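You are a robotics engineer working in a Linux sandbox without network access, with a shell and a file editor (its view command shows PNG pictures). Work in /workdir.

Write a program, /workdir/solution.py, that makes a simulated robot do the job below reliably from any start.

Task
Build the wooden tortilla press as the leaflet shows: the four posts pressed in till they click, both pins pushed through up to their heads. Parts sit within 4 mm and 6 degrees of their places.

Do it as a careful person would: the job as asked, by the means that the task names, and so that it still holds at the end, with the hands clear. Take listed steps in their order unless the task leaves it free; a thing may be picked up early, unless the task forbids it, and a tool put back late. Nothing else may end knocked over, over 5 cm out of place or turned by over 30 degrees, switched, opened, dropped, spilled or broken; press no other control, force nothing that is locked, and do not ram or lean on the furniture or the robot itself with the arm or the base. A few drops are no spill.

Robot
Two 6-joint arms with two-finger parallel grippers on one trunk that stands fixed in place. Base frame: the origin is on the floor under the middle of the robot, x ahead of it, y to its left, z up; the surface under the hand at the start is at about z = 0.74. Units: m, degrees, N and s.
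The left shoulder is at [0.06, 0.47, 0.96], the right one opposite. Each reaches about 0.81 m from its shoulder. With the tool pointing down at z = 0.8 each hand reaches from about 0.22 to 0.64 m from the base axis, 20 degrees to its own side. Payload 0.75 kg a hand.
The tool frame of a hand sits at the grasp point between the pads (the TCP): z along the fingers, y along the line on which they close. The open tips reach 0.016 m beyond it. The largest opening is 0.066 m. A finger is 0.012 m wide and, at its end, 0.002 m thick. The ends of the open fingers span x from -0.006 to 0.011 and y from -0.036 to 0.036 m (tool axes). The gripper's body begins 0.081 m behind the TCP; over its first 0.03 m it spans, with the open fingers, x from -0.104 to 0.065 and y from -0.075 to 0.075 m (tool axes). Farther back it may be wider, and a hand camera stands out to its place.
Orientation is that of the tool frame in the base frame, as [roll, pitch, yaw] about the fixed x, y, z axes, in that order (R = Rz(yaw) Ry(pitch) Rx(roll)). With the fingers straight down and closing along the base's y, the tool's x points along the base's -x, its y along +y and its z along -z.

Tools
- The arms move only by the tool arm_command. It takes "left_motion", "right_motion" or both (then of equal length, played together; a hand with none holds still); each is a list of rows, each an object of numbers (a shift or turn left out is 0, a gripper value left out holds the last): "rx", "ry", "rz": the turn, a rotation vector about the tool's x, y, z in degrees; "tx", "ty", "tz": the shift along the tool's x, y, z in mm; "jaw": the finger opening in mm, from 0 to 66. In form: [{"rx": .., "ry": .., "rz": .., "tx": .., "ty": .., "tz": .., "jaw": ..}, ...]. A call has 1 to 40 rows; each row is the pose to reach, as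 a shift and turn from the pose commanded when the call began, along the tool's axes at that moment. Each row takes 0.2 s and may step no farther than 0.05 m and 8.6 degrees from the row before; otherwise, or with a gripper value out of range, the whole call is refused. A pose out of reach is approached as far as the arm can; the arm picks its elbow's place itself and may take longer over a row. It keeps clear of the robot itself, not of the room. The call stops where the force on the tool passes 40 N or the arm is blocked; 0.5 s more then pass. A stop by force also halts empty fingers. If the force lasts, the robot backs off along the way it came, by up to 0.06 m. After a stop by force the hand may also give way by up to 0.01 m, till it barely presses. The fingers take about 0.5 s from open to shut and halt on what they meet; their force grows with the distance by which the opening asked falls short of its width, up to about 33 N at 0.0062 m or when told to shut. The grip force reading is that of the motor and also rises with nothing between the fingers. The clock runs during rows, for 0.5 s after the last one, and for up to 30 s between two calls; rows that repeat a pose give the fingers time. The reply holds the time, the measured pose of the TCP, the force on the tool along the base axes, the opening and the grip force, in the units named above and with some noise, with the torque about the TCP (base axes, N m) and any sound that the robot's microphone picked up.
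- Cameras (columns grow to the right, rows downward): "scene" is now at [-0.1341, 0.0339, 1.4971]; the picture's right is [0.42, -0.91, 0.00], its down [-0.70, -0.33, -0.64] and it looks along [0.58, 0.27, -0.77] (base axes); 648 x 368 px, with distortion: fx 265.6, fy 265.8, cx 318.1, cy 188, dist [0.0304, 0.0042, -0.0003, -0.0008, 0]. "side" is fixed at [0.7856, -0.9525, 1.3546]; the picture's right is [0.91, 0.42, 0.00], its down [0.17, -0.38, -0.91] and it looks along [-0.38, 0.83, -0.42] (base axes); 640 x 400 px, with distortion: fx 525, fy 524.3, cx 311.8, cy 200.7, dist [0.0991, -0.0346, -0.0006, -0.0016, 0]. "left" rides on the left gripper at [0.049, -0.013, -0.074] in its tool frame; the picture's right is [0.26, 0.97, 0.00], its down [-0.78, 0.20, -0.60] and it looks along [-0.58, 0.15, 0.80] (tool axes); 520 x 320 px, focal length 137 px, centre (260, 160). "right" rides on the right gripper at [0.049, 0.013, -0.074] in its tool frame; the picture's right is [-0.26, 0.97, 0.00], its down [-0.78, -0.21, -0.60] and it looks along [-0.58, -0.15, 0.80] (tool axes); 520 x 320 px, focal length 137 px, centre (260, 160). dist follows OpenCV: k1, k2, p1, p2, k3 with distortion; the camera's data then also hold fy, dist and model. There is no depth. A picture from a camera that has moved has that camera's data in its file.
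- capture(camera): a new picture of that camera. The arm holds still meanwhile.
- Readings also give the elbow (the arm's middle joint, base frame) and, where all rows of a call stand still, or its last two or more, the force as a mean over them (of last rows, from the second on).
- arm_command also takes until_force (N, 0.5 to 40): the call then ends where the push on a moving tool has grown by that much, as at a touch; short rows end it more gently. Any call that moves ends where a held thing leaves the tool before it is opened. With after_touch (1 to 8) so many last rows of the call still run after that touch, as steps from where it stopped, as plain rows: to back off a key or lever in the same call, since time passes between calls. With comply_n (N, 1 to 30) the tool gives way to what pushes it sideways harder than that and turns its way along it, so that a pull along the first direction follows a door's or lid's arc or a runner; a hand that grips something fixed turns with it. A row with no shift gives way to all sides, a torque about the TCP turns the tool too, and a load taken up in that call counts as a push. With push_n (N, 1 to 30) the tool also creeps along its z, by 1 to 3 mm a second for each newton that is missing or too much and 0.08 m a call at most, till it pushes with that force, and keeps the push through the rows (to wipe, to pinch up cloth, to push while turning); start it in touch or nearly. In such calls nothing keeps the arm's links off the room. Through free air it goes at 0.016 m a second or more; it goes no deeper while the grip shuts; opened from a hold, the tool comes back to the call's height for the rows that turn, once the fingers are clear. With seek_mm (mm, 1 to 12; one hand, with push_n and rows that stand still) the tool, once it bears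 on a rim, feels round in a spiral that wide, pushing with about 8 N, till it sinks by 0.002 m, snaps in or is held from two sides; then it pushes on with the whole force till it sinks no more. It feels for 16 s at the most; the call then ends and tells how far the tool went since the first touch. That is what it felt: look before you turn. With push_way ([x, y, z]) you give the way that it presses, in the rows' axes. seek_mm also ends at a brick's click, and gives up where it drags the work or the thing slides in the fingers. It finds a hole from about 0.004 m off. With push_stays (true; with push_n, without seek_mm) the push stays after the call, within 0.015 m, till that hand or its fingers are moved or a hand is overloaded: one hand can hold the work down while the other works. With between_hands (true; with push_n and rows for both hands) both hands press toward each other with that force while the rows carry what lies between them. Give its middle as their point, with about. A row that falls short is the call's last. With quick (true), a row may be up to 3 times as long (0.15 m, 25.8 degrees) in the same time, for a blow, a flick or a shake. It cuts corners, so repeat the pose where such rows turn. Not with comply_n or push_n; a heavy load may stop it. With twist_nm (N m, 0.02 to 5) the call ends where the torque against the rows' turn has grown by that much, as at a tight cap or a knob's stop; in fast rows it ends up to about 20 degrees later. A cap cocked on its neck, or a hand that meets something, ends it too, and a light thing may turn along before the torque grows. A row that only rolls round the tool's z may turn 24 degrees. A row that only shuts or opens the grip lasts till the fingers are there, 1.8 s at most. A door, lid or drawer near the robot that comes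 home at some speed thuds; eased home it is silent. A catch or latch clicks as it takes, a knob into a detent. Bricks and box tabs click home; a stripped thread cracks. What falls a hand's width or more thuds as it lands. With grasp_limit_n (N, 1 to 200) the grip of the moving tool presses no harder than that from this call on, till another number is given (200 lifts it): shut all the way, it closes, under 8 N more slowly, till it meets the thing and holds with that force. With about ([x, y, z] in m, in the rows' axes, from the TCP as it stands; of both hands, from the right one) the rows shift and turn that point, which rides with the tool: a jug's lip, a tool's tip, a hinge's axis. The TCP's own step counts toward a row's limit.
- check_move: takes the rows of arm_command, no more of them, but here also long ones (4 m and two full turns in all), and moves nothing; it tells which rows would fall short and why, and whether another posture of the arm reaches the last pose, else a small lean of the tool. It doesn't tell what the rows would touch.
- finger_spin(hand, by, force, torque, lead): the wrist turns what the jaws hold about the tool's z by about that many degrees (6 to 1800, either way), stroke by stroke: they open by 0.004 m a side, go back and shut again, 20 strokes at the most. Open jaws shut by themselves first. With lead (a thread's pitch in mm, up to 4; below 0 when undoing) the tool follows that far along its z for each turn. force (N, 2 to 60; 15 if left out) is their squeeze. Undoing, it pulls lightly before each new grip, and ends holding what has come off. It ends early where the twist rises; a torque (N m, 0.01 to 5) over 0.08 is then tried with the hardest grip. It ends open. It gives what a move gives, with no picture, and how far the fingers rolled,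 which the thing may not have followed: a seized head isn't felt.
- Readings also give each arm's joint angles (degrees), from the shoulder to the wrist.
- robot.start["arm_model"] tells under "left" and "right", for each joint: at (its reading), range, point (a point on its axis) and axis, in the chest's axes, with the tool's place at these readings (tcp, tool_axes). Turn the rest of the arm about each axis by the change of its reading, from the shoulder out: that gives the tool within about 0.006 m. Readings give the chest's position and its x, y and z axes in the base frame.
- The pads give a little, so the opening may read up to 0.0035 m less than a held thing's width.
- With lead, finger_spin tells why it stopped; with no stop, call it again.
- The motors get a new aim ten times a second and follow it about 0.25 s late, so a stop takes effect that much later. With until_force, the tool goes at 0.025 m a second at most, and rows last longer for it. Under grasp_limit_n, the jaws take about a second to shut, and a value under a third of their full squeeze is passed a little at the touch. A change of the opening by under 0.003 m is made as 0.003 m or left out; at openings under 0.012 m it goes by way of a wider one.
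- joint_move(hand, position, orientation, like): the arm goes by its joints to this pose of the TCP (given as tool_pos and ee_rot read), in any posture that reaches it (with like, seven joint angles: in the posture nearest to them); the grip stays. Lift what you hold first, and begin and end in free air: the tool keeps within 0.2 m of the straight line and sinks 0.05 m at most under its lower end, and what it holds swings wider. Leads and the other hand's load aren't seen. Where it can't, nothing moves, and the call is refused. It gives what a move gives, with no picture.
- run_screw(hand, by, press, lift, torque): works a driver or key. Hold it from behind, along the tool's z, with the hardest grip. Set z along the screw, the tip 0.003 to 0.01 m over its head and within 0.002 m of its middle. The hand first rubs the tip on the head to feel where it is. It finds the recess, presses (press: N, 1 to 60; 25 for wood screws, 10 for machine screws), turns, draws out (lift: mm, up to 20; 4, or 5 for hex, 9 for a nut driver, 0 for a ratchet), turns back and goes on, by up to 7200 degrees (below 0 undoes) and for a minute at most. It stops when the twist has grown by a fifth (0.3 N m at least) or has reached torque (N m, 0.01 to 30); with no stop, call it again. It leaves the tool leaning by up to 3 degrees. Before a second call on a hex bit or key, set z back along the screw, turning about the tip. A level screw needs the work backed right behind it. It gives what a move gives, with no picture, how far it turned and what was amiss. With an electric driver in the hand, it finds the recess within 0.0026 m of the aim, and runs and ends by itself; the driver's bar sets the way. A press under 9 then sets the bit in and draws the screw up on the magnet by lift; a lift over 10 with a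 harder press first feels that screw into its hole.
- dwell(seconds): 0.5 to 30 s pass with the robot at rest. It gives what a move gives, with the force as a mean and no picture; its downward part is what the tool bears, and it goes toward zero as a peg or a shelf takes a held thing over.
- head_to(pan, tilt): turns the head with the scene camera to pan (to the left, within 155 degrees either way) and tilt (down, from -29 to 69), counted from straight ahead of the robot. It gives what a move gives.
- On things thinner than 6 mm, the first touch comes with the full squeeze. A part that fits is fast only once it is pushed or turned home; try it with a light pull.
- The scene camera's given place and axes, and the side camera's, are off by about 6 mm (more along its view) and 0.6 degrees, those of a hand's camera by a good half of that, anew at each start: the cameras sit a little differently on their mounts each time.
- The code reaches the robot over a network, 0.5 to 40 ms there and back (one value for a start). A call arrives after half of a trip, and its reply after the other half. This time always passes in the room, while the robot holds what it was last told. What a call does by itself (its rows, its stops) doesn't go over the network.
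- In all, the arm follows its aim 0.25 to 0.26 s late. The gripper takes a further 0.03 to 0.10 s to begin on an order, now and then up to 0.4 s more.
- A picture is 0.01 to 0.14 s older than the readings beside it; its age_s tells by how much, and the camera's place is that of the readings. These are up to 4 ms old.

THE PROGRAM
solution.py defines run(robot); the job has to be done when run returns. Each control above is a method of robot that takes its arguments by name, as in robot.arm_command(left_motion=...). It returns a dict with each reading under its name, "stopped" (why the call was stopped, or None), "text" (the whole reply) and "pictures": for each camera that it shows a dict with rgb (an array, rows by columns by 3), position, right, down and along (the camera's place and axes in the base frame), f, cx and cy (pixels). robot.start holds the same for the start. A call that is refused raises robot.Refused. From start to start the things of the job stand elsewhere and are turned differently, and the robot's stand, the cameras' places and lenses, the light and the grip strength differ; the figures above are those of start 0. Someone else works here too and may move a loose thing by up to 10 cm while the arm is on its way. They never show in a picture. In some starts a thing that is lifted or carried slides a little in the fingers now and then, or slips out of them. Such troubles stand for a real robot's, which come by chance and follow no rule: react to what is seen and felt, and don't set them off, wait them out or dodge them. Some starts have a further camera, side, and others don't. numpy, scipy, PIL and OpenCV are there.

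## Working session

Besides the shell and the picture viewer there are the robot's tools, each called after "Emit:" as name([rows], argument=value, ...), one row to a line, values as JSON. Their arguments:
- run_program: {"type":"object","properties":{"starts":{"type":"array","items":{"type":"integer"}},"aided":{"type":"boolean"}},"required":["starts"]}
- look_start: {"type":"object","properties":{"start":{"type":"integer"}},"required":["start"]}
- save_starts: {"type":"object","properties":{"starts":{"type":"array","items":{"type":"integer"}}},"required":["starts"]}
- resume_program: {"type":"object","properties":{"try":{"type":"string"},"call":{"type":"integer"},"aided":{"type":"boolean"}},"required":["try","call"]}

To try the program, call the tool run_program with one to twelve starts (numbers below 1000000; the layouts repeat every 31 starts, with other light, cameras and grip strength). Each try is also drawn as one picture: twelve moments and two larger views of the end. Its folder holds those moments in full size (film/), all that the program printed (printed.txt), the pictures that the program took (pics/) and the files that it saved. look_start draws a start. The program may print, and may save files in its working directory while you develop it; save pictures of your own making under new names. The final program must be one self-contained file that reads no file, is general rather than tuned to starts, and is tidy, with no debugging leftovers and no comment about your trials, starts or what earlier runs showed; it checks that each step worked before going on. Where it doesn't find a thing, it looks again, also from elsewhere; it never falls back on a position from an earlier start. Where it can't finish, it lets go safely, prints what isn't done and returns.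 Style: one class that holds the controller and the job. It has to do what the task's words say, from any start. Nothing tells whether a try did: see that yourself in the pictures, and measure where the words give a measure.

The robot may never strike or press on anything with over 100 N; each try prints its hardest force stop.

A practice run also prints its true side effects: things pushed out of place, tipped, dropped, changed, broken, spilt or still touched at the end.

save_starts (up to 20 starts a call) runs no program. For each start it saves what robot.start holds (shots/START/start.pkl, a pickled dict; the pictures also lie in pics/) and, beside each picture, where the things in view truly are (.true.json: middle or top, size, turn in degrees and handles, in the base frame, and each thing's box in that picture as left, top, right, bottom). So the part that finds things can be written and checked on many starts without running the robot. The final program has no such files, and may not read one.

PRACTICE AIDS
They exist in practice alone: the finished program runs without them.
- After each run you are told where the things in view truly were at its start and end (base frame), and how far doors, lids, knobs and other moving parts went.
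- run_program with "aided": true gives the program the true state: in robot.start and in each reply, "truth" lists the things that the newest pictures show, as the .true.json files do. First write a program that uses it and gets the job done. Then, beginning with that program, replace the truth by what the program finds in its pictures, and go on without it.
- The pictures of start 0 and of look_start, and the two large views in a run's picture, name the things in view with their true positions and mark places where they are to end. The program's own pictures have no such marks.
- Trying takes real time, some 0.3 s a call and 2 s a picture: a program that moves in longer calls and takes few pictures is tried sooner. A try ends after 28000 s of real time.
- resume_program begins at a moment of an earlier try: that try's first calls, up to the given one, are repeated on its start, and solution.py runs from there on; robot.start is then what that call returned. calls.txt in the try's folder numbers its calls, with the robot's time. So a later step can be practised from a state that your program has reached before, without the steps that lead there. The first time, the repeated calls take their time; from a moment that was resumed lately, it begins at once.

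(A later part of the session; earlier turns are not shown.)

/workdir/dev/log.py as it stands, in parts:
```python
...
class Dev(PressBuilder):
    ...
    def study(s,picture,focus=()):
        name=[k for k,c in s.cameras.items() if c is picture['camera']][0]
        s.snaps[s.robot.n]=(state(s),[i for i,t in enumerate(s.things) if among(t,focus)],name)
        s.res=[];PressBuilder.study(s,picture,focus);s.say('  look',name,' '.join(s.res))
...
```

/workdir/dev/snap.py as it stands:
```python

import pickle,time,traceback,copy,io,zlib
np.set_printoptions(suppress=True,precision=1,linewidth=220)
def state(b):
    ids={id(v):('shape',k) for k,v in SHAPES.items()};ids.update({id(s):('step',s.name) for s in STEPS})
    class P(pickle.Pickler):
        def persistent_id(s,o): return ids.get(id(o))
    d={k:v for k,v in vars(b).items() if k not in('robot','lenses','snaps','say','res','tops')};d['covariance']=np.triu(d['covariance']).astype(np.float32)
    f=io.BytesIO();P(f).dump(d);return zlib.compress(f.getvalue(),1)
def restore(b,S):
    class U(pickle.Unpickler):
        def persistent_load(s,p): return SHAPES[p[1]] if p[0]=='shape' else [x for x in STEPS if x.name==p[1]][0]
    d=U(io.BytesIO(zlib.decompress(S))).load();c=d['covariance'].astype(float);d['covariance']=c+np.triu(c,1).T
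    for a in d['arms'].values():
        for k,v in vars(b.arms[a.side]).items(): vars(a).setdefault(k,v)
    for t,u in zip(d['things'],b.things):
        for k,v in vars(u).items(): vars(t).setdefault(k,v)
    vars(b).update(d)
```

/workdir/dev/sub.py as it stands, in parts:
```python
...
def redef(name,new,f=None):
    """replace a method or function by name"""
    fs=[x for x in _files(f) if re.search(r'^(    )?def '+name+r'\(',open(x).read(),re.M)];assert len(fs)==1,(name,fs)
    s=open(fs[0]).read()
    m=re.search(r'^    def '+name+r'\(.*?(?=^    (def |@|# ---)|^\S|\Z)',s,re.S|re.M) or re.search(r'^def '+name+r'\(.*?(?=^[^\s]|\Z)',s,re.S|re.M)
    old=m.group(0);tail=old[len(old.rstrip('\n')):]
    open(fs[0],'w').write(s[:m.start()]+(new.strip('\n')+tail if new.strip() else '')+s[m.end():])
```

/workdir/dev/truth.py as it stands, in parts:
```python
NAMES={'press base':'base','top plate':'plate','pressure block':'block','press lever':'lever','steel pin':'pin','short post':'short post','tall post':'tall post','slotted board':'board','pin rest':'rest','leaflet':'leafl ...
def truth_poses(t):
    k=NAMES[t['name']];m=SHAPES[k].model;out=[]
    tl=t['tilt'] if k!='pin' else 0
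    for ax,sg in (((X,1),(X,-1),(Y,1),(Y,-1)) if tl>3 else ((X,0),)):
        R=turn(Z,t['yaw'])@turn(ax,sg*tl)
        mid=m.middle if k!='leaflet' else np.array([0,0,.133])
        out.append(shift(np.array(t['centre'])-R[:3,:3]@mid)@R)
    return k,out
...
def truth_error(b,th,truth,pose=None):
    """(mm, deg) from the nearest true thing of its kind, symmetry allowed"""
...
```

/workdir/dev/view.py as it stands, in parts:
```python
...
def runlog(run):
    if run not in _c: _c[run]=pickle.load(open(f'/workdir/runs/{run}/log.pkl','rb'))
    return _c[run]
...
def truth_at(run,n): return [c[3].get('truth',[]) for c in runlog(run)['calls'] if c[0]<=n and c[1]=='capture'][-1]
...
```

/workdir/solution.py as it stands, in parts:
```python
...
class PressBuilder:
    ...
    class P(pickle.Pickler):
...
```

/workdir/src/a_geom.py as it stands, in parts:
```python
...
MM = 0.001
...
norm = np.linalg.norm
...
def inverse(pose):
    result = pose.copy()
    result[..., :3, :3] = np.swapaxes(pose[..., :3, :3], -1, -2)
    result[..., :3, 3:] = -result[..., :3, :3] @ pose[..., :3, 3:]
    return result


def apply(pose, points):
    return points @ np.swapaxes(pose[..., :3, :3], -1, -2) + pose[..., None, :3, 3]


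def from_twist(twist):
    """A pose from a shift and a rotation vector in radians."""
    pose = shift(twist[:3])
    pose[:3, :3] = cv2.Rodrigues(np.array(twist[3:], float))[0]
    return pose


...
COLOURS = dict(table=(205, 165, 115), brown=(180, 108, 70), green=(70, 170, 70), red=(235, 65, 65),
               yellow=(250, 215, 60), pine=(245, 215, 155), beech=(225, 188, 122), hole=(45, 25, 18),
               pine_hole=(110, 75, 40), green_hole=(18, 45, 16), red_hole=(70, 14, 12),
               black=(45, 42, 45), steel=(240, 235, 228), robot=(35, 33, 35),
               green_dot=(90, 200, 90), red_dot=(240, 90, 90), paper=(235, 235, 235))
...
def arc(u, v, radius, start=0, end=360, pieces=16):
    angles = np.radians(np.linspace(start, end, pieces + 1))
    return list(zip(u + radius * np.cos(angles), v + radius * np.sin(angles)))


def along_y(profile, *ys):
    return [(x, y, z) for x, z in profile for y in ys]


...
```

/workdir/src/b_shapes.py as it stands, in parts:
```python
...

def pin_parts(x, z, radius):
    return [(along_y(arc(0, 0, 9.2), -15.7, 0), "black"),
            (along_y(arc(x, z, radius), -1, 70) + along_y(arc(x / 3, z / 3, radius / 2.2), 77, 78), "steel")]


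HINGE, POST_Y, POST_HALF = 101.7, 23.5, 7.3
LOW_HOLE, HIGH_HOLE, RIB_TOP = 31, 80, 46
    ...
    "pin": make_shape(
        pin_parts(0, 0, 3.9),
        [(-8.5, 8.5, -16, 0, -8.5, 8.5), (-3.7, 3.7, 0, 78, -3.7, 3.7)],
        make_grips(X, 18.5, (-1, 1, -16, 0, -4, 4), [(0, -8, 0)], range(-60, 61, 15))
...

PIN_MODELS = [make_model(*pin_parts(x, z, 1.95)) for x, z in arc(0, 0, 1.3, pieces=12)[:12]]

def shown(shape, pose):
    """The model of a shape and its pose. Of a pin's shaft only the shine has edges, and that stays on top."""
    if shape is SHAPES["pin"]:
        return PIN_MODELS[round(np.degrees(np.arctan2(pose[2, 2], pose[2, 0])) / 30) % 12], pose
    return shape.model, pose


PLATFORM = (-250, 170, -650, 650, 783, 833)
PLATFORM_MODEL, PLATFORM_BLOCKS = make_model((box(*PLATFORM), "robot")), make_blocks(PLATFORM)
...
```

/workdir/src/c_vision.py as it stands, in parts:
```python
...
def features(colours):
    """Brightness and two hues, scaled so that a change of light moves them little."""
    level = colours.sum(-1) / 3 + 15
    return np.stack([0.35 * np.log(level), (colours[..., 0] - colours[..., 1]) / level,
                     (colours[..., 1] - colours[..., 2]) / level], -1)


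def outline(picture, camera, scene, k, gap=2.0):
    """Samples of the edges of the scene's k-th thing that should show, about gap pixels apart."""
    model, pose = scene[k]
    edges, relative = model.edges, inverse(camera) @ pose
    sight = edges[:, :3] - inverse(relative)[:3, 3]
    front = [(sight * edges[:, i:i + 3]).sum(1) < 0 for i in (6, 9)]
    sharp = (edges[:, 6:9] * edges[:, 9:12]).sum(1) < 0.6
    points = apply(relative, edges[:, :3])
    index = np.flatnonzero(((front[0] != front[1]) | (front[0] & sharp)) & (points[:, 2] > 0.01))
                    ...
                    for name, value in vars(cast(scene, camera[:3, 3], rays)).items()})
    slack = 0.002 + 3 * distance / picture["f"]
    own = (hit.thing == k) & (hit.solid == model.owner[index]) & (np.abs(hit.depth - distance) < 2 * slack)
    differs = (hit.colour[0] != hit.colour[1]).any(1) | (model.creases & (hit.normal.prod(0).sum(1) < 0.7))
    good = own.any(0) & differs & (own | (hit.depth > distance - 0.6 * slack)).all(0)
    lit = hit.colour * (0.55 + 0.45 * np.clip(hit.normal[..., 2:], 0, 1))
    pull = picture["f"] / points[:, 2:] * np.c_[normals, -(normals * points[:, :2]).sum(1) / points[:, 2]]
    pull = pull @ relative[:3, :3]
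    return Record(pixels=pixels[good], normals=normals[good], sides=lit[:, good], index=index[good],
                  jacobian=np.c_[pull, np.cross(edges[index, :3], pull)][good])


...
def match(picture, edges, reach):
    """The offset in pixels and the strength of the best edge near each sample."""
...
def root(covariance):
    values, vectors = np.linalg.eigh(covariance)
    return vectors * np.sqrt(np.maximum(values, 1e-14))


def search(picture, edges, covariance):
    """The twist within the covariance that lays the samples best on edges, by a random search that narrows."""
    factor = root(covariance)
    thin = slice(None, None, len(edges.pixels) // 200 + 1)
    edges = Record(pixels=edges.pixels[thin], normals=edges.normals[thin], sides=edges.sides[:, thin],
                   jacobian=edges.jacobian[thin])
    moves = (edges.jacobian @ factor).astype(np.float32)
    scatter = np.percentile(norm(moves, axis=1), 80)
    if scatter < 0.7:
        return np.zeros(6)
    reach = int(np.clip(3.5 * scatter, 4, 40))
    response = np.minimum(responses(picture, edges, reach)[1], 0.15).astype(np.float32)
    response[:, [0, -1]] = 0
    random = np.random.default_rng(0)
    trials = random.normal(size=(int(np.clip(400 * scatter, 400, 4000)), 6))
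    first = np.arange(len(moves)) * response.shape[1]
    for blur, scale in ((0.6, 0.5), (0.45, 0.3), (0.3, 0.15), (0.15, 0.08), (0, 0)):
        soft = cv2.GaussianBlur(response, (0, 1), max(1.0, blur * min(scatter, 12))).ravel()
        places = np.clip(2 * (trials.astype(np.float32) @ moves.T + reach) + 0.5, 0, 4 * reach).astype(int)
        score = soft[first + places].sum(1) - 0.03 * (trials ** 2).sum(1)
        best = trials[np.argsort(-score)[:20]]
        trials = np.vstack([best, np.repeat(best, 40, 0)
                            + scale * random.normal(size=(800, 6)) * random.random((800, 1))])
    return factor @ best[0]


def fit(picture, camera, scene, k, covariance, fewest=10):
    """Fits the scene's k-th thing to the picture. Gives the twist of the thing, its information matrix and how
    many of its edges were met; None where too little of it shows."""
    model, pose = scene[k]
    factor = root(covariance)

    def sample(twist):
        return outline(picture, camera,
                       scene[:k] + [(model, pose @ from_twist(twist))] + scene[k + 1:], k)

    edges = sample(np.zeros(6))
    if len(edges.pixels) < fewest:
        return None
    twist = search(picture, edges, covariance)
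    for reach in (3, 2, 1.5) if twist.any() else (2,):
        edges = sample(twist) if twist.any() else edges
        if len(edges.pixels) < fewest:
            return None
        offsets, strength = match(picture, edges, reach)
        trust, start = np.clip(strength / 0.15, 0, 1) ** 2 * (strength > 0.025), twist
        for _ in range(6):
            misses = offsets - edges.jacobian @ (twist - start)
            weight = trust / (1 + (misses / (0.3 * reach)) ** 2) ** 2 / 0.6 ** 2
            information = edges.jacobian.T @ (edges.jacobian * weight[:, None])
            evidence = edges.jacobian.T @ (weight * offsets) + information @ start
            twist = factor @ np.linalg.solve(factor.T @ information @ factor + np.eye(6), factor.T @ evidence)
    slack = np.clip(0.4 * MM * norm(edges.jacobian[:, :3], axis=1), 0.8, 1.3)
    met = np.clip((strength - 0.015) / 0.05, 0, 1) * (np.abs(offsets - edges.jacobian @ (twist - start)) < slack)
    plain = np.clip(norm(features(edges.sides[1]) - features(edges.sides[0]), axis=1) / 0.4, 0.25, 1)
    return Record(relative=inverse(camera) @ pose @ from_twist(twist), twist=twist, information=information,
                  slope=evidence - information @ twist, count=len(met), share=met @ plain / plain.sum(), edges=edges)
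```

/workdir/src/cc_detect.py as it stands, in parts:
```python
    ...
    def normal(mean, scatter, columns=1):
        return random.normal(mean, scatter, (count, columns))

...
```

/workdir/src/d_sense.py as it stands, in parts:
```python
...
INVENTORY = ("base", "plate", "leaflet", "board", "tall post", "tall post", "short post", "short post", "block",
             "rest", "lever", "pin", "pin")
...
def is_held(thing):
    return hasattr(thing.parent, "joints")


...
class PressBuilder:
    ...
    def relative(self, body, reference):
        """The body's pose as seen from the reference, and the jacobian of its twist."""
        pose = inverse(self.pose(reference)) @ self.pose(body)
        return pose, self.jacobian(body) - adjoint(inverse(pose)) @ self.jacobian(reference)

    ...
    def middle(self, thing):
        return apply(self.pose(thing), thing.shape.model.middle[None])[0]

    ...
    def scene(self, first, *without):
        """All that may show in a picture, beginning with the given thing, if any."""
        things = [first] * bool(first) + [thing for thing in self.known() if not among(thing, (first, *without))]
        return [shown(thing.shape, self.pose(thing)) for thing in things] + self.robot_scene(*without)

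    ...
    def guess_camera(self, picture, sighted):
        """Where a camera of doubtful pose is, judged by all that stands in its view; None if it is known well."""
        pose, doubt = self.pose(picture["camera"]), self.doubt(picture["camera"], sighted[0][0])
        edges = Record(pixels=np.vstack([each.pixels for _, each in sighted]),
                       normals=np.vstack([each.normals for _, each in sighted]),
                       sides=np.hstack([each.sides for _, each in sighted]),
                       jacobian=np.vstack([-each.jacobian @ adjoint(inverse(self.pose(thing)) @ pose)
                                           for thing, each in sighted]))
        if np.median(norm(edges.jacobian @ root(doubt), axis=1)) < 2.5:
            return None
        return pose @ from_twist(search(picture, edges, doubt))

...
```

```bash
cd /workdir && for s in 8 28; do echo "== $s"; awk '/ATTEMPT pin of the/{p=1} /ATTEMPT (pressure|lever)/{p=0} p||/appraised/' runs/017_start$s/log.txt | cut -c1-190 | grep 'adv to\|appraised\|SETBACK\|slide\|mid est\|!!\|close:'; done
```

```text
== 8
309   444 appraised top plate True off [ 0.2  0.6 -0.6] rot [-0.2 -0.1  0.3] mid est [-15.5   1.   22.4] true [-15.2   1.1  23. ] yaw 0 tilt 0 base [0.364, 0.187] -109.0
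319   460   close: miss [ 0.   0.3  0.6 -0.1 -0.2  0.3] grip at [ 0. 40. 12.] z [ 0.  0. -1.] w 0.0078 cost 1.4
324   467      mid est [-102.7  -95.8   33.2] true [-102.5  -95.6   32. ] yaw 0 tilt 15 base [0.364, 0.187] -109.0
331   476      mid est [-98.4 -85.3  31.2] true [-97.3 -86.5  33. ] yaw 2 tilt 15 base [0.363, 0.19] -110.0
336   481   adv to 72 F0: off [ -0.5 -71.4   0. ] rot [-0.2 -0.   0.5] F [-0.8 -3.8  0.9] w 6.5
337   482   adv to 69 F1: off [ -0.6 -66.3   0.3] rot [ 0.4  0.1 -0. ] F [ 0.1 -3.3  1.3] w 6.5
339   482 slide left 
340   484   adv to 54 F0: off [  0.1 -54.1  -0.6] rot [0.  0.2 0.2] F [ 1.1 -4.   0.4] w 6.5
343   485   adv to 51 F0: off [  0.7 -53.5  -0.6] rot [-0.5  0.2 -0. ] F [ 0.  -6.8  0.6] w 6.5
346   486   adv to 51 F2: off [ -0.1 -48.7  -0.5] rot [ 0.3  0.  -0.3] F [-0.5 -3.  -2.7] w 6.5
355   498 appraised pin of the plate False off [  1.2 -49.    5.4] rot [ 6.1  0.1 -1.4] mid est [-101.7  -48.3   31.4] true [-102.4  -49.    29. ] yaw -2 tilt 15 base [0.363, 0.19] -110.0
362   505   close: miss [-0.6  0.2 -0.8 -0.2  0.  -0.1] grip at [ 0. -4. 12.] z [ 0.  0. -1.] w 0.0185 cost 4.1
363   506 slide left 
364   507   adv to 38 F0: off [  1.  -39.8  -1.1] rot [ 0.1 -0.  -0.5] F [-0.1 -3.7  0.3] w 17.5
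366   509   adv to 28 F0: off [  0.6 -29.7  -1. ] rot [-0.2 -0.  -0.1] F [ 0.  -2.7  0.7] w 17.5
368   510   adv to 18 F0: off [  0.4 -19.2  -1. ] rot [-0.2  0.1 -0.3] F [ 0.5 -5.3  0.3] w 17.5
370   512   adv to 6 F0: off [ 0.7 -8.1 -1.3] rot [-0.2  0.   0. ] F [-0.4 -4.1 -0.1] w 17.5
372   513   adv to -1 F0: off [ 0.6 -4.9 -2.3] rot [-0.9  0.1 -0.2] F [  0.2 -10.6   5.4] w 17.5
374   514   adv to -1 F0: off [ 0.2 -3.8 -2.4] rot [-1.   0.1 -0.2] F [ -0.1 -10.2   6. ] w 17.5
376   516   adv to -1 F2: off [ 0.4 -2.2 -2. ] rot [-0.6  0.2 -0.3] F [ 0.9 -9.8  6.1] w 17.5
378   517   adv to -1 F2: off [ 0.4 -0.8 -1.5] rot [-0.1  0.3 -0.3] F [ 0.3 -8.8  2. ] w 17.5
380   518   adv to -1 F2: off [ 0.7 -1.4 -1.3] rot [-0.1 -0.1 -0.7] F [  0.1 -10.8   6.6] w 17.5
382   520   adv to -1 F2: off [ 0.7 -0.1 -1.2] rot [ 0.   0.3 -0.6] F [-2.7 -9.8  5. ] w 17.3
384   521   adv to -1 F2: off [ 0.7 -0.9 -1.4] rot [-0.  -0.  -0.5] F [ 1.5 -9.3  1.9] w 17.3
386   522   adv to -1 F2: off [-0.  -0.7 -0.5] rot [-0.1 -0.1 -0.1] F [ 0.5 -9.2  0.5] w 17.3
388   524   adv to -1 F2: off [ 0.7 -0.2 -1.5] rot [-0.  -0.2 -0.6] F [  1.1 -11.7  10.1] w 17.6
394   529 appraised pin of the plate False off [ 1.1 -4.9  0.1] rot [ 1.1 -0.2 -0.1] mid est [-100.7   -4.6   30.2] true [-101.9   -4.8   30. ] yaw 0 tilt 15 base [0.377, 0.184] -117.0
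401   539   close: miss [-0.1  0.3 -0.1 -0.3  0.1  0.1] grip at [ -2.7 -15.   10.2] z [ 0.2  0.3 -0.9] w 0.0185 cost 4.7
402   540 slide left 
403   542   adv to -1 F0: off [1.4 0.3 0.1] rot [-0.1 -0.  -0.1] F [-1.2 -6.9  4.5] w 17.5
409   548 appraised pin of the plate True off [ 1.2 -0.2  1.2] rot [ 0.4  0.1 -0.5] mid est [-100.9    0.1   31.9] true [-102.    -0.3   30. ] yaw 0 tilt 18 base [0.377, 0.184] -117.0
437   584 appraised pressure block True off [-0.6 -2.6 -1.5] rot [-0.   0.5 -1.1] mid est [-0.6 -1.7 49.2] true [-1.8 -0.9 51. ] yaw 0 tilt 0 base [0.377, 0.184] -117.0
468   629 appraised lever False off [-1.2  1.3 -2.9] rot [0.6 0.6 0.3] mid est [-10.4   0.7  78.2] true [-10.3   0.4  79. ] yaw 0 tilt 0 base [0.377, 0.184] -117.0
489   651 appraised lever False off [ 2.3  0.5 -1.2] rot [ 0.7 -0.9 -0.6] mid est [-6.9  1.6 77. ] true [-7.2  0.8 79. ] yaw 0 tilt 0 base [0.377, 0.184] -117.0
507   669 appraised lever True off [ 0.4 -0.6 -1.7] rot [ 0.4 -0.4 -0.2] mid est [-8.9 -0.1 77.5] true [-8.5 -1.  79. ] yaw 0 tilt 0 base [0.377, 0.184] -117.0
514   676   close: miss [ 0.4  0.9  0.6 -0.   0.1 -0. ] grip at [-3.1 40.  11.6] z [ 0.3  0.  -1. ] w 0.0078 cost 1.6
520   685      mid est [100.8 -97.   84.1] true [101.4 -95.4  82. ] yaw 1 tilt 6 base [0.377, 0.184] -117.0
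522   687      mid est [102.3 -84.6  80.3] true [103.  -83.3  79. ] yaw 1 tilt 6 base [0.377, 0.184] -117.0
527   691   adv to 72 F0: off [ -0.1 -72.1  -0.1] rot [ 0.1  0.1 -0.3] F [-1.3 -4.3 -0.1] w 6.5
528   692   adv to 69 F1: off [ -0.3 -66.    0.5] rot [ 0.5  0.1 -0. ] F [-0.2 -2.7  1.1] w 6.5
529   692 slide left 
530   694   adv to 54 F0: off [  0.3 -54.5   0.3] rot [ 0.2  0.2 -0.2] F [-1.6 -6.8  3.1] w 6.5
532   695   adv to 51 F0: off [  0.4 -50.4   0.5] rot [ 0.   0.3 -0.1] F [-2.5 -6.8  4.1] w 6.5
538   701 appraised pin of the lever False off [  0.7 -51.8   3.2] rot [ 4.4  0.3 -0.2] mid est [102.2 -51.3  79.6] true [101.9 -50.2  78. ] yaw 1 tilt 7 base [0.377, 0.184] -117.0
545   711   close: miss [-0.4  0.2 -0.3  0.   0.  -0.1] grip at [  0. -12.   6.] z [ 0.  0. -1.] w 0.0185 cost 3.8
546   712 slide left 
547   714   adv to 39 F0: off [  0.5 -38.6  -0.2] rot [ 0.1 -0.2 -0.1] F [-1.9 -4.8 -0.3] w 17.6
549   715   adv to 27 F0: off [  0.2 -26.6  -0.4] rot [-0.1  0.1 -0.3] F [-0.8 -3.9 -0.5] w 17.6
551   717   adv to 15 F0: off [  1.  -16.1  -0.3] rot [ 0.   0.1 -0.4] F [-0.9 -4.4 -0.7] w 17.6
553   718   adv to 4 F0: off [ 0.6 -3.5 -0.9] rot [ 0.   0.1 -0.2] F [-0.5 -4.4 -0.5] w 17.6
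555   719   adv to -1 F0: off [ 1.  -0.5 -1.5] rot [-0.3  0.2 -0.4] F [-4.1 -8.2  1.4] w 17.6
561   726 appraised pin of the lever True off [ 1.  -0.3 -0.7] rot [ 0.1  0.3 -0.5] mid est [102.2   0.1  79.2] true [101.5   1.2  80. ] yaw 0 tilt 10 base [0.377, 0.184] -117.0
== 28
258   397 appraised top plate True off [-0.   0.3 -0.2] rot [ 0.1 -0.  -0.2] mid est [-15.7   0.1  22.7] true [-15.   -0.3  23. ] yaw 0 tilt 0 base [0.319, 0.07] 89.0
267   414   close: miss [-0.5  0.9  0.2 -0.2  0.1  0.3] grip at [ 0. 40. 12.] z [ 0.  0. -1.] w 0.0078 cost 1.4
273   424      mid est [-103.6  -96.    28.6] true [-102.3  -96.8   29. ] yaw 0 tilt 1 base [0.319, 0.07] 89.0
279   431      mid est [-101.6  -84.9   29.4] true [-99.5 -85.7  29. ] yaw 1 tilt 2 base [0.319, 0.07] 89.0
283   435   adv to 72 F0: off [ -0.4 -71.4   0.7] rot [-0.  -0.1 -0.2] F [ 4.2 -3.6 -2.6] w 6.4
284   436   adv to 69 F1: off [  0.3 -66.3   0.6] rot [ 0.5  0.1 -0.2] F [ 3.4 -5.  -1.6] w 6.4
286   436 slide right 
287   438   adv to 54 F0: off [ -0.5 -54.8   1. ] rot [ 0.1 -0.1 -0.1] F [ 5.5 -3.8 -2.6] w 6.4
290   439   adv to 51 F0: off [  0.2 -51.5   1. ] rot [-0.  -0.2 -0.2] F [ 4.7 -4.  -2.8] w 6.4
298   448 appraised pin of the plate False off [ -0.9 -51.    0.4] rot [ 0.2 -0.5 -0.2] mid est [-102.8  -50.7   31.3] true [-101.1  -52.8   30. ] yaw 0 tilt 3 base [0.319, 0.07] 89.0
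307   461   close: miss [ 0.1 -0.6  2.4  0.3  0.  -0. ] grip at [  1.6 -12.    5.8] z [-0.3  0.  -1. ] w 0.0185 cost 4.0
308   462 slide right 
309   463   adv to 39 F0: off [ -0.4 -41.9  -0.2] rot [-0.  -0.2 -0.2] F [ 6.6 -6.4 -2. ] w 17.3
311   465   adv to 30 F0: off [ -0.2 -31.9  -0.4] rot [-0.1 -0.2 -0.2] F [ 5.7 -5.9 -2.2] w 17.3
313   466   adv to 20 F0: off [ -0.2 -23.3  -0.3] rot [-0.2 -0.1 -0.4] F [ 3.2 -3.2 -2.7] w 17.0
315   468   adv to 11 F0: off [ -0.4 -15.1  -0.3] rot [-0.1  0.  -0.3] F [ 4.8 -5.3 -1.7] w 17.0
317   469   adv to 3 F0: off [ 0.3 -6.1 -0.1] rot [-0.1  0.  -0.5] F [ 6.2 -4.6 -1.6] w 17.0
319   470   adv to -1 F0: off [ 0.5 -1.6  0.3] rot [-0.1  0.  -0.5] F [ 5.9 -4.4 -1.7] w 17.0
321   472   adv to -1 F0: off [ 0.3 -1.   0.5] rot [ 0.   0.1 -0.2] F [ 5.8 -4.1 -1.9] w 17.0
327   478 appraised pin of the plate True off [ 0.4 -0.8  0.4] rot [-0.   0.  -0.3] mid est [-101.5   -0.4   31.4] true [-101.    -1.8   31. ] yaw 1 tilt 4 base [0.319, 0.07] 89.0
360   522 appraised pressure block True off [-1.5  0.7 -1.5] rot [0.2 0.3 0.2] mid est [-1.1  0.9 49.2] true [-1. -0. 51.] yaw 1 tilt 0 base [0.319, 0.07] 89.0
393   559 appraised lever True off [-0.9 -1.  -0.7] rot [-0.1 -0.7  0.4] mid est [-10.2  -1.7  77.9] true [-10.   -2.2  79. ] yaw 1 tilt 0 base [0.319, 0.07] 89.0
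403   575   close: miss [ 0.  -1.  -0.6  0.3  0.2  0.1] grip at [ 3.3 -8.8 12.2] z [-0.2 -0.3 -0.9] w 0.0185 cost 5.6
419   598   close: miss [ 0.6  0.3 -0.7 -0.2  0.2 -0.3] grip at [10.4 40.  -6. ] z [-0.9  0.   0.5] w 0.0078 cost 3.8
427   608      mid est [101.8 -95.7  81.5] true [102.7 -95.2  83. ] yaw 3 tilt 136 base [0.319, 0.07] 89.0
429   609      mid est [101.3 -86.6  81.2] true [101.5 -85.2  83. ] yaw 3 tilt 136 base [0.319, 0.07] 89.0
431   612   adv to 72 F0: off [  1.6 -77.2   1.4] rot [-0.4  0.5  0.8] F [-3.8 -8.8 -2.1] w 6.4
432   613   adv to 69 F1: off [  2.3 -72.1   2.5] rot [-0.2  0.4  1. ] F [-3.  -8.1 -1.8] w 6.4
434   614   adv to 86 F0: off [ -0.1 -85.9   0.5] rot [ 0.1 -0.2 -0.1] F [2.8 2.8 0.3] w 6.4
435   614      mid est [101.5 -85.7  80.2] true [101.5 -84.8  83. ] yaw 2 tilt 136 base [0.315, 0.071] 91.0
437   617   adv to 72 F0: off [  1.1 -78.3   1.4] rot [-0.8  0.2  0.8] F [-3.3 -7.4 -2.3] w 6.4
438   618   adv to 69 F1: off [  1.7 -72.2   2. ] rot [-0.2  0.4  0.5] F [-2.5 -8.  -2.5] w 6.4
440   620   adv to 86 F0: off [ -0.6 -86.3  -0.6] rot [-0.3 -0.1 -0.2] F [ 3.8  2.9 -0.7] w 6.4
441   620      mid est [101.  -86.2  79.6] true [ 99.6 -86.3  82. ] yaw 2 tilt 136 base [0.311, 0.072] 93.0
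446   625   adv to 72 F0: off [  1.4 -77.3   1. ] rot [-0.6  0.5  1.1] F [-4.  -7.1 -2.4] w 6.4
447   626   adv to 69 F1: off [  1.7 -72.5   1.5] rot [0.1 0.3 0.8] F [-3.4 -7.3 -2. ] w 6.4
449   628   adv to 86 F0: off [  0.8 -85.7   0.3] rot [-0.   0.1 -0.1] F [ 3.5  4.5 -0.1] w 6.4
450   628      mid est [100.2 -89.1  80.1] true [ 98.6 -88.9  83. ] yaw 1 tilt 136 base [0.308, 0.072] 95.0
452   630   adv to 72 F0: off [  0.7 -77.4  -1.3] rot [-0.5  0.3  0.9] F [-3.7 -7.2 -2.3] w 6.4
453   632   adv to 69 F1: off [  1.2 -72.2  -0.1] rot [-0.1  0.3  0.7] F [-3.1 -7.3 -2.3] w 6.4
455   634   adv to 86 F0: off [ -0.6 -84.7  -1.8] rot [ 0.   0.2 -0.1] F [ 3.2  4.3 -0.4] w 6.4
457   634      mid est [ 99.6 -88.6  81.6] true [ 98.4 -87.8  85. ] yaw 2 tilt 136 base [0.304, 0.073] 96.0
460   638   adv to 72 F0: off [  0.8 -77.6   2.4] rot [-0.5  0.3  0.8] F [-5.2 -7.4 -2.1] w 6.4
461   639   adv to 69 F1: off [  1.3 -72.8   3. ] rot [0.  0.4 1.2] F [-2.8 -6.7 -1.2] w 6.4
463   641   adv to 86 F0: off [  0.9 -85.9   1.8] rot [-0.   0.2  0.1] F [ 2.8  3.2 -0.9] w 6.4
464   641      mid est [101.3 -88.6  81.4] true [ 99.6 -88.7  84. ] yaw 2 tilt 136 base [0.301, 0.073] 98.0
466   643   adv to 72 F0: off [  2.  -77.    0.5] rot [-0.3  0.3  0.6] F [-4.8 -6.8 -2.8] w 6.4
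467   644   adv to 69 F1: off [  2.9 -72.4   1.1] rot [-0.1  0.4  0.9] F [-3.2 -8.5 -1.5] w 6.4
469   646   adv to 86 F0: off [  1.5 -84.8  -0.3] rot [0.1 0.3 0.4] F [3.4 3.5 0.2] w 6.4
471   647      mid est [ 97.5 -90.6  79.5] true [ 95.7 -91.   82. ] yaw 2 tilt 136 base [0.297, 0.073] 100.0
473   649   adv to 72 F0: off [ -1.8 -76.5   1. ] rot [-0.5  0.4  0.6] F [-3.4 -5.7 -1.4] w 6.4
474   650   adv to 69 F1: off [ -1.  -72.2   2. ] rot [0.2 0.3 0.9] F [-2.1 -8.1 -0.5] w 6.4
476   652   adv to 86 F0: off [ -2.7 -84.6   0.7] rot [0.1 0.2 0.3] F [3.6 2.4 0.2] w 6.4
476   652 SETBACK the pin of the lever does not go in @ carry_out > enter
477   654   adv to 97 F0: off [  0.1 -96.1  -0.8] rot [0.1 0.  0.2] F [ 3.3  3.6 -0.6] w 6.4
483   660      mid est [101.2 -98.1  80.3] true [  98.6 -100.7   83. ] yaw 3 tilt 136 base [0.293, 0.073] 101.0
485   661      mid est [100.  -87.4  80.2] true [ 99.1 -87.5  83. ] yaw 3 tilt 136 base [0.293, 0.073] 101.0
487   663   adv to 72 F0: off [  0.5 -77.2   0.4] rot [-0.3  0.2  0.9] F [-3.7 -5.6 -2.4] w 6.4
488   664   adv to 69 F1: off [  1.  -71.7   1.8] rot [0.3 0.1 1. ] F [-1.5 -5.5 -2.8] w 6.4
490   666   adv to 86 F0: off [ -0.8 -85.5   0.2] rot [-0.1 -0.1  0.2] F [ 3.4  3.1 -0.7] w 6.4
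491   666      mid est [ 99.9 -88.2  79.7] true [ 97.4 -89.2  83. ] yaw 3 tilt 136 base [0.29, 0.073] 103.0
493   668   adv to 72 F0: off [  0.6 -77.1   1. ] rot [-0.3  0.4  0.7] F [-5.  -5.1 -2.3] w 6.4
494   670   adv to 69 F1: off [  1.1 -71.7   1.6] rot [0.3 0.4 1.1] F [-2.9 -5.9 -1.2] w 6.4
496   671   adv to 86 F0: off [  0.1 -85.7   0. ] rot [0.  0.2 0. ] F [ 3.   2.2 -0.4] w 6.4
497   671      mid est [100.4 -88.   80. ] true [ 99.5 -88.7  82. ] yaw 3 tilt 136 base [0.286, 0.073] 104.0
499   674   adv to 72 F0: off [  0.6 -77.2   0.1] rot [-0.5  0.1  0.4] F [-3.1 -5.  -2.3] w 6.4
500   675   adv to 69 F1: off [  0.2 -72.3   1.3] rot [0.2 0.2 1. ] F [-3.  -6.3 -1.6] w 6.4
502   677   adv to 86 F0: off [ -0.1 -86.2  -0.3] rot [-0.  -0.1  0. ] F [ 3.6  2.1 -0.3] w 6.4
503   677      mid est [100.1 -89.5  79.6] true [ 98.8 -90.8  82. ] yaw 3 tilt 136 base [0.283, 0.072] 106.0
505   679   adv to 72 F0: off [ -0.2 -77.   -1.3] rot [-0.4  0.4  0.7] F [-4.  -5.8 -3.2] w 6.4
506   680   adv to 69 F1: off [  0.6 -71.7  -0.7] rot [0.2 0.1 1.1] F [-2.1 -6.3 -1. ] w 6.4
508   682   adv to 86 F0: off [ -1.3 -84.2  -2.2] rot [ 0.1 -0.1  0.4] F [3.8 2.4 0.2] w 6.4
510   683      mid est [100.  -88.6  82.1] true [ 99.3 -88.9  84. ] yaw 4 tilt 136 base [0.28, 0.072] 107.0
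512   686   adv to 72 F0: off [ -0.4 -77.5   2.9] rot [-0.3  0.2  0.7] F [-4.4 -6.  -1.1] w 6.4
513   687   adv to 69 F1: off [  0.6 -74.8   3.4] rot [0.  0.5 1.4] F [-3.8 -6.8 -2.6] w 6.4
514   688   adv to 86 F0: off [ -0.1 -85.3   1.6] rot [-0.1  0.   0.2] F [3.4 2.  0.5] w 6.4
516   689      mid est [102.9 -86.   78.5] true [100.6 -88.4  81. ] yaw 3 tilt 136 base [0.278, 0.072] 108.0
519   692   adv to 72 F0: off [  2.3 -75.5   1.1] rot [-0.3  0.1  0.6] F [-3.4 -4.1 -1.8] w 6.4
520   694   adv to 69 F1: off [  2.6 -73.7   1.6] rot [-0.1  0.3  1.1] F [-2.7 -8.2 -0.3] w 6.4
522   695   adv to 86 F0: off [  2.  -86.9   0.3] rot [-0.1  0.1  0.3] F [ 4.   1.4 -0.4] w 6.4
524   696      mid est [ 99.5 -86.6  80.3] true [ 97.5 -88.6  83. ] yaw 3 tilt 136 base [0.277, 0.071] 109.0
526   699   adv to 72 F0: off [ -1.3 -78.    1. ] rot [-0.3  0.3  0.7] F [-4.2 -4.7 -1.6] w 6.4
527   700   adv to 69 F1: off [ -0.8 -76.9   1.5] rot [-0.4  0.3  1.1] F [-5.2 -9.5 -2. ] w 6.4
528   701   adv to 86 F0: off [ -2.6 -86.    0.3] rot [-0.3  0.1  0.3] F [ 3.8  3.  -0.2] w 6.4
528   701 SETBACK the pin of the lever does not go in @ carry_out > enter
529   702   adv to 97 F0: off [  0.1 -97.3   0.3] rot [-0.2  0.1  0.3] F [ 3.2  1.9 -0.4] w 6.4
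548   728   close: miss [ 0.4 -0.2  0.8  0.   0.1 -0.3] grip at [ 0. 31. 12.] z [ 0.  0. -1.] w 0.0078 cost 1.4
553   735      mid est [ 99.8 -96.4  83.2] true [ 98.7 -97.4  84. ] yaw 0 tilt 135 base [0.277, 0.071] 109.0
555   736      mid est [101.5 -85.9  80.9] true [100.3 -86.4  81. ] yaw 0 tilt 136 base [0.277, 0.071] 109.0
558   739   adv to 72 F0: off [  0.7 -73.2  -0.1] rot [ 0.1 -0.3  0.4] F [-2.8 -3.7 -2.5] w 6.4
559   740   adv to 69 F1: off [  0.2 -64.9  -0.7] rot [ 0.8 -0.3  0.6] F [-3.3 -3.2 -3. ] w 6.4
560   740 slide left 
561   742   adv to 53 F0: off [  0.7 -53.6  -0.6] rot [-0.  -0.3  0.1] F [-4.2 -2.1 -2.2] w 6.4
563   743   adv to 51 F0: off [  0.2 -51.5  -0.4] rot [ 0.  -0.3 -0.1] F [-4.1 -2.8 -3.5] w 6.4
569   748 appraised pin of the lever False off [ -0.7 -51.9   0.7] rot [ 1.  -0.3  1.5] mid est [102.2 -51.5  79.9] true [102. -51.  77.] yaw 6 tilt 135 base [0.277, 0.071] 109.0
571   750 SETBACK pin not where expected @ carry_out > regrip > take > watch > doubt_about
577   756 appraised pin of the lever False off [ -0.8 -52.6   1.4] rot [ 1.7 -0.3  1.3] mid est [102.  -52.2  80. ] true [101.6 -51.9  77. ] yaw 6 tilt 135 base [0.277, 0.071] 109.0
585   767   close: miss [ 0.2 -0.7  0.3 -0.2  0.2  0.3] grip at [  0.  -15.   10.6] z [ 0.   0.3 -1. ] w 0.0185 cost 4.3
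586   768 slide left 
587   769   adv to 40 F0: off [ -0.  -41.6  -0.4] rot [-0.3  0.3  0.5] F [-4.2 -3.6 -2.2] w 17.7
589   771   adv to 30 F0: off [ -0.2 -31.2  -0.4] rot [-0.   0.4  0.5] F [-3.5 -4.2 -2.2] w 17.7
591   772   adv to 20 F0: off [ -0.2 -27.6  -0.1] rot [-0.5  0.5  1. ] F [-4.1 -6.9 -1.9] w 17.7
593   774   adv to 16 F0: off [ -0.4 -14.9   1.2] rot [0.  0.3 0.2] F [-4.8 -3.7 -1.7] w 17.7
595   776   adv to 3 F0: off [-0.8 -5.6  1.8] rot [0.  0.2 0.5] F [-2.8 -3.8 -0.2] w 17.7
597   777   adv to -1 F0: off [-0.8 -1.   2.2] rot [-0.3  0.4  0.5] F [-2.7 -3.2 -0.9] w 17.7
599   779   adv to -1 F0: off [-0.2 -0.5  2.5] rot [-0.2  0.2 -0. ] F [ 4.  -0.4  3.3] w 17.7
605   785 appraised pin of the lever True off [-0.2  0.6  2.2] rot [-0.1  0.2 -0.2] mid est [101.3   1.   82.3] true [101.5  -0.1  79. ] yaw 0 tilt 135 base [0.277, 0.071] 109.0
```

```bash
cd /workdir && F=4 W=110,80 N=3 ./py dev/view.py 017_start7:278:pin 017_start7:281 017_start7:287:pin 017_start1:374:pin 017_start1:521:pin 017_start1:526
```

```text
(no output)
```

View /workdir/tmp/m.png

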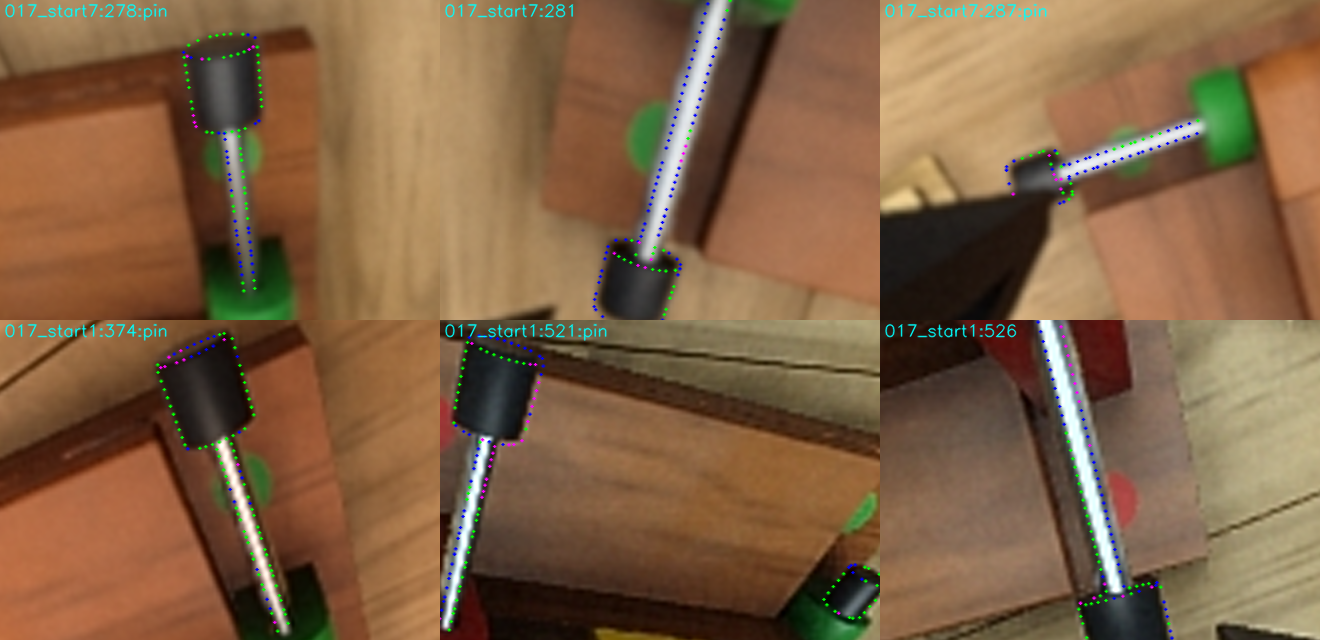

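```bash
cd /workdir && cat > dev/pinfit.py <<'EOF'
# shares and errors of pin fits in logged looks: ./py dev/pinfit.py run...
from dev.view import *
rows=[]
for run in sys.argv[1:]:
    L=runlog(run)
    for n,(S,foc,cam) in sorted(L['snaps'].items()):
        if cam=='scene' or not any(INVENTORY[i]=='pin' for i in foc): continue
        b,p,foc=at(run,n);pin=[t for t in foc if t.kind=='pin'][0]
        if pin.parent is p['camera'].parent: continue
        res={};old=b.sight
        def sight(pic,th,f,g=None):
            r=old(pic,th,f,g);res[id(th)]=r;return r
        b.sight=sight;T=truth_at(run,n)
        def err():
            for k in('base','board'):
                B=[t for t in T if NAMES.get(t['name'])==k];ref=[t for t in b.things if t.kind==k][0]
                if B: break
            else: return None
            if truth_error(b,pin,T)[0]>30: return None
            t=min([t for t in T if t['name']=='steel pin'],key=lambda t:norm(t['centre']-b.middle(pin)));P=truth_poses(B[0])[1][0]
            if norm(t['centre']-P[:3,3])>.2: return None
            e=b.relative(pin,ref)[0];d=apply(e,pin.shape.model.middle[None])[0]-apply(inverse(P),np.array([t['centre']]))[0]
            return np.r_[d*1e3,(np.degrees(np.arctan2(e[1,1],e[0,1]))-90-t['yaw']+B[0]['yaw']+90)%180-90,np.degrees(np.arcsin(e[2,1]))]
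        b.study(p,foc);r=res.get(id(pin));kind='held' if is_held(pin) else 'in' if pin.step else 'loose'
        rows.append((kind,r.share if r else 0,err()))
        if os.environ.get('V'): print(run,n,kind,'%.2f'%rows[-1][1],r and r.count,rows[-1][2])
for k in('loose','held','in'):
    s=np.array([r[1] for r in rows if r[0]==k]);e=np.array([r[2] for r in rows if r[0]==k and r[2] is not None])
    print(k,len(s),'share pct',np.percentile(s,[5,25,50,75]),'rms',np.sqrt((e**2).mean(0)),'mean',e.mean(0))
EOF
./py dev/pinfit.py 017_start1 017_start8 017_start28 017_start7
cat > tmp/ed.py <<'EOF'
from dev.sub import *
import re
s=open('/workdir/src/b_shapes.py').read()
a=s.index('def pin_parts');b=s.index('HINGE, POST_Y');s=s[:a]+s[b:]
a=s.index('PIN_MODELS =');b=s.index('PLATFORM = ');s=s[:a]+s[b:]
s=s.replace('''        pin_parts(0, 0, 3.9),
''','''        [(along_y(arc(0, 0, 9.2), -15.7, 0), "black"),
         (along_y(arc(0, 0, 3.9), -1, 70) + along_y(arc(0, 0, 1.8), 77, 78), "steel")],
''')
open('/workdir/src/b_shapes.py','w').write(s)
sub('shown(thing.shape, self.pose(thing))','(thing.shape.model, self.pose(thing))')
sub('''    return Record(pixels=pixels[good], normals=normals[good], sides=lit[:, good], index=index[good],
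                  jacobian=np.c_[pull, np.cross(edges[index, :3], pull)][good])
''','''    shine = shine_shifts(model, index, sight[index], pull)
    pixels = pixels + normals * shine.sum(1, keepdims=True)
    return Record(pixels=pixels[good], normals=normals[good], sides=lit[:, good], shine=shine[good],
                  jacobian=np.c_[pull, np.cross(edges[index, :3], pull)][good])
''')
sub('''def outline(''','''def shine_shifts(model, index, sight, pull):
    """Of a steel shaft only the shine has edges. Gives how far inside they tend to lie, in pixels, for either flank."""
    steel = (model.colours == COLOURS["steel"]).all(1)
    radial = model.edges[index, :3] * [1, 0, 1]
    flanks = np.cross(radial, sight)[:, 1:2] * [1, -1] > 0
    shifts = -0.4 * (pull * radial).sum(1) * steel[model.owner[index]]
    return (shifts[:, None] * flanks)[:, :2 * steel.any()]


def outline(''')
sub('''def search(picture, edges, covariance):
    """The twist within the covariance that lays the samples best on edges, by a random search that narrows."""
    factor = root(covariance)
''','''def search(picture, edges, factor):
    """The twist that lays the samples best on edges, by a random search that narrows. The factor is the root of the
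    twist's covariance."""
''')
sub("        return np.zeros(6)\n    reach","        return np.zeros(len(factor))\n    reach")
sub("400, 4000)), 6))","400, 4000)), len(factor)))")
sub("random.normal(size=(800, 6))","random.normal(size=(800, len(factor)))")
sub("search(picture, edges, doubt))","search(picture, edges, root(doubt)))")
redef('fit','''
def fit(picture, camera, scene, k, covariance, fewest=10):
    """Fits the scene's k-th thing to the picture. Gives the twist of the thing, its information matrix and how
    many of its edges were met; None where too little of it shows. The shifts of a shine are fitted along."""
    model, pose = scene[k]

    def sample(twist):
        edges = outline(picture, camera, scene[:k] + [(model, pose @ from_twist(twist[:6]))] + scene[k + 1:], k)
        if len(twist) > 6:
            edges.pixels += edges.normals * (edges.shine @ twist[6:])[:, None]
        edges.jacobian = np.c_[edges.jacobian, edges.shine]
        return edges

    edges = sample(np.zeros(6))
    if len(edges.pixels) < fewest:
        return None
    extra = np.eye(edges.shine.shape[1])
    factor = block_diag(root(covariance), extra)
    twist = search(picture, edges, factor)
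    for reach in (3, 2, 1.5) if twist.any() else (2,):
        edges = sample(twist) if twist.any() else edges
        if len(edges.pixels) < fewest:
            return None
        offsets, strength = match(picture, edges, reach)
        trust, start = np.clip(strength / 0.15, 0, 1) ** 2 * (strength > 0.025), twist
        for _ in range(6):
            misses = offsets - edges.jacobian @ (twist - start)
            weight = trust / (1 + (misses / (0.3 * reach)) ** 2) ** 2 / 0.6 ** 2
            information = edges.jacobian.T @ (edges.jacobian * weight[:, None])
            evidence = edges.jacobian.T @ (weight * offsets) + information @ start
            twist = factor @ np.linalg.solve(factor.T @ information @ factor + np.eye(len(twist)), factor.T @ evidence)
    slack = np.clip(0.4 * MM * norm(edges.jacobian[:, :3], axis=1), 0.8, 1.3)
    met = np.clip((strength - 0.015) / 0.05, 0, 1) * (np.abs(offsets - edges.jacobian @ (twist - start)) < slack)
    plain = np.clip(norm(features(edges.sides[1]) - features(edges.sides[0]), axis=1) / 0.4, 0.25, 1)
    lost = information[:6, 6:] @ np.linalg.inv(information[6:, 6:] + extra) @ information[6:, :6]
    return Record(relative=inverse(camera) @ pose @ from_twist(twist[:6]), twist=twist[:6],
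                  information=information[:6, :6] - lost, slope=(evidence - information @ twist)[:6], count=len(met),
                  share=met @ plain / plain.sum())
''')
EOF
./py tmp/ed.py; ./py dev/pinfit.py 017_start1 017_start8 017_start28 017_start7
```

```text
loose 29 share pct [0.4 0.6 0.7 0.8] rms [5.3 1.3 8.7 2.5 3.9] mean [ 0.9 -0.7 -4.3 -1.3 -0.6]
held 21 share pct [0.  0.7 0.8 0.8] rms [ 1.4  1.1  1.1 29.9 12.1] mean [-0.7  0.8 -0.5 11.2  4.8]
in 41 share pct [0.3 0.5 0.6 0.8] rms [2.1 4.2 2.1 4.4 3. ] mean [ 0.2 -0.3  1.2 -1.2  2.3]
loose 29 share pct [0.5 0.8 0.8 0.9] rms [5.3 1.2 8.7 2.5 3.9] mean [ 0.9 -0.7 -4.2 -1.3 -0.6]
held 21 share pct [0.  0.7 0.8 0.8] rms [ 1.3  1.1  1.1 29.6 12.3] mean [-0.6  0.8 -0.3 11.   5.1]
in 41 share pct [0.3 0.6 0.8 0.9] rms [2.  4.2 2.1 4.3 3.2] mean [ 0.2 -0.2  1.3 -1.2  2.5]
```

```bash
cd /workdir && V=1 ./py dev/pinfit.py 017_start1 017_start8 017_start28 | grep -v loose.*None | sed 's/017_start//' | paste - - | cut -c1-170; V=1 ./py dev/pinfit.py 017_start7 | head -8
```

```text
1 374 in 0.78 101 [ 0.4 -0.2  0.2 -0.2  2.9]	1 376 in 0.88 114 [ 0.4  0.5  0.  -0.3  6. ]
1 378 in 0.85 123 [ 0.5 -0.  -0.5 -0.2  6. ]	1 399 in 0.88 26 [ 0.6 -0.   0.  -0.5  0.8]
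1 503 held 0.81 82 [0.8 0.1 0.7 0.1 0.9]	1 507 held 0.83 69 [ 1.1  0.3 -0.3  0.9  0.5]
1 512 held 0.70 56 [ 1.2 -0.3  0.4  0.1  0.9]	1 515 held 0.77 48 [0.8 0.2 1.1 1.4 0.2]
1 521 in 0.72 97 [ 2.   0.9  3.2 -2.6  1.8]	1 523 in 0.83 101 [ 1.6 -0.4  2.  -2.7  1.1]
1 526 in 0.79 113 [ 1.7  0.1  1.6 -3.   1.7]	1 533 in 0.83 72 [ 1.9 -0.2  2.1 -2.8  1.6]
1 535 in 0.73 78 [ 1.8 -0.2  1.4 -3.2  2.8]	1 537 in 0.92 86 [ 1.6 -0.1  1.1 -3.3  3.8]
1 563 in 0.86 44 [0.4 0.  2.5 0.8 1.5]	8 327 held 0.63 39 [-3.2  0.2 -0.9 -0.8  2.6]
8 331 held 0.92 24 [-1.1  1.6 -1.6 -1.2 -0.4]	8 339 held 0.00 None [-0.5  0.9 -2.2 -0.9  0.4]
8 342 held 0.00 None [ 0.6  1.  -1.7 -0.8  0.1]	8 345 held 0.00 None [ 0.6 -0.1 -2.5 -1.1 -0.5]
8 348 held 0.00 None [ 0.8  0.9 -1.8 -0.2  0.3]	8 355 in 0.80 97 [0.5 0.5 2.5 1.  6.2]
8 357 in 0.85 86 [ 0.7 -0.1  1.9  0.6  5.6]	8 359 in 0.92 95 [ 0.9 -0.5  1.7  0.3  4.9]
8 394 in 0.73 47 [ 1.3  0.3  0.4 -0.2  1.1]	8 396 in 0.67 46 [ 1.2  0.3  0.9 -0.   1.2]
8 398 in 0.96 50 [ 0.6  0.4  2.  -0.2  1.7]	8 409 in 0.83 30 [ 1.   0.6  2.  -0.4  0.6]
8 538 in 0.87 98 [-0.2 -1.1  1.8 -0.5  4.1]	8 540 in 0.82 113 [ 0.5 -0.4  0.3 -0.8  4.6]
8 542 in 0.88 119 [ 0.7 -0.2 -0.2 -0.8  4.6]	8 561 in 0.86 29 [ 0.6 -1.1 -0.4 -0.4  0.5]
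28 275 held 0.83 76 [-1.9  1.4  0.4 -0.2  1.3]	28 279 held 0.83 75 [-2.1  0.8  0.4 -0.8  0.3]
28 286 held 0.77 69 [-1.7  0.7 -0.1 -0.2  0.6]	28 289 held 0.82 59 [-1.   1.3  0.  -0.   0.3]
28 292 held 0.72 54 [-0.5  0.7  0.9 -0.2 -0. ]	28 298 in 0.85 91 [-1.2  2.1  1.2 -0.8 -0. ]
28 301 in 0.70 109 [-1.6  2.1  1.1  0.1  1.2]	28 303 in 0.80 121 [-1.6  1.9  0.5  0.4  1.8]
28 327 in 0.85 27 [-0.7  1.4  0.7 -1.1  0.3]	28 412 held 0.88 102 [-1.4  1.2  0.1 77.9 32. ]
28 417 held 0.81 113 [-1.7  1.2  0.5 78.3 32.3]	28 423 held 0.82 118 [-0.7  0.7 -0.  78.5 32.8]
28 569 in 0.57 95 [ 1.3 -0.5  2.3 -6.2  1.6]	28 571 in 0.57 85 [ 0.3 -0.5  3.2 -4.9  2.9]
28 577 in 0.59 94 [ 0.5 -0.2  3.  -4.9  1.6]	28 580 in 0.68 100 [ 0.2  0.4  1.2 -4.6  2.1]
28 582 in 0.64 112 [-0.   0.7  0.1 -4.4  2.4]	28 605 in 0.63 32 [-0.   1.   3.1 -0.3 -0.2]
loose 14 share pct [0.7 0.8 0.8 0.9] rms nan mean nan	held 18 share pct [0.  0.6 0.8 0.8] rms [ 1.4  0.9  1.1 31.9 13.2] mean [-0.6  0.7 -0.4 12.8  5.8]
in 32 share pct [0.6 0.7 0.8 0.9] rms [1.1 0.8 1.7 2.4 3.1] mean [ 0.6  0.2  1.3 -1.4  2.5]	
017_start7 254 loose 0.80 106 [-1.9 -0.8 -1.3 -0.8 -0.4]
017_start7 257 loose 0.77 107 [-1.7 -0.9 -1.6 -0.7 -0.4]
017_start7 278 in 0.79 87 [-0.8 -0.  -1.   0.3  3. ]
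017_start7 281 in 0.63 104 [-0.2  0.  -0.8  0.2  2.8]
017_start7 287 in 0.79 60 [-0.  -0.  -0.5 -0.2  3. ]
017_start7 328 loose 0.86 105 None
017_start7 330 loose 0.84 110 None
017_start7 340 held 0.94 69 [-0.4  0.1  0.2  0.7 -0.4]/workdir/dev/pinfit.py:29: RuntimeWarning: Mean of empty slice.
  print(k,len(s),'share pct',np.percentile(s,[5,25,50,75]),'rms',np.sqrt((e**2).mean(0)),'mean',e.mean(0))
numpy/_core/_methods.py:144: RuntimeWarning: invalid value encountered in scalar divide
  ret = ret.dtype.type(ret / rcount)
```

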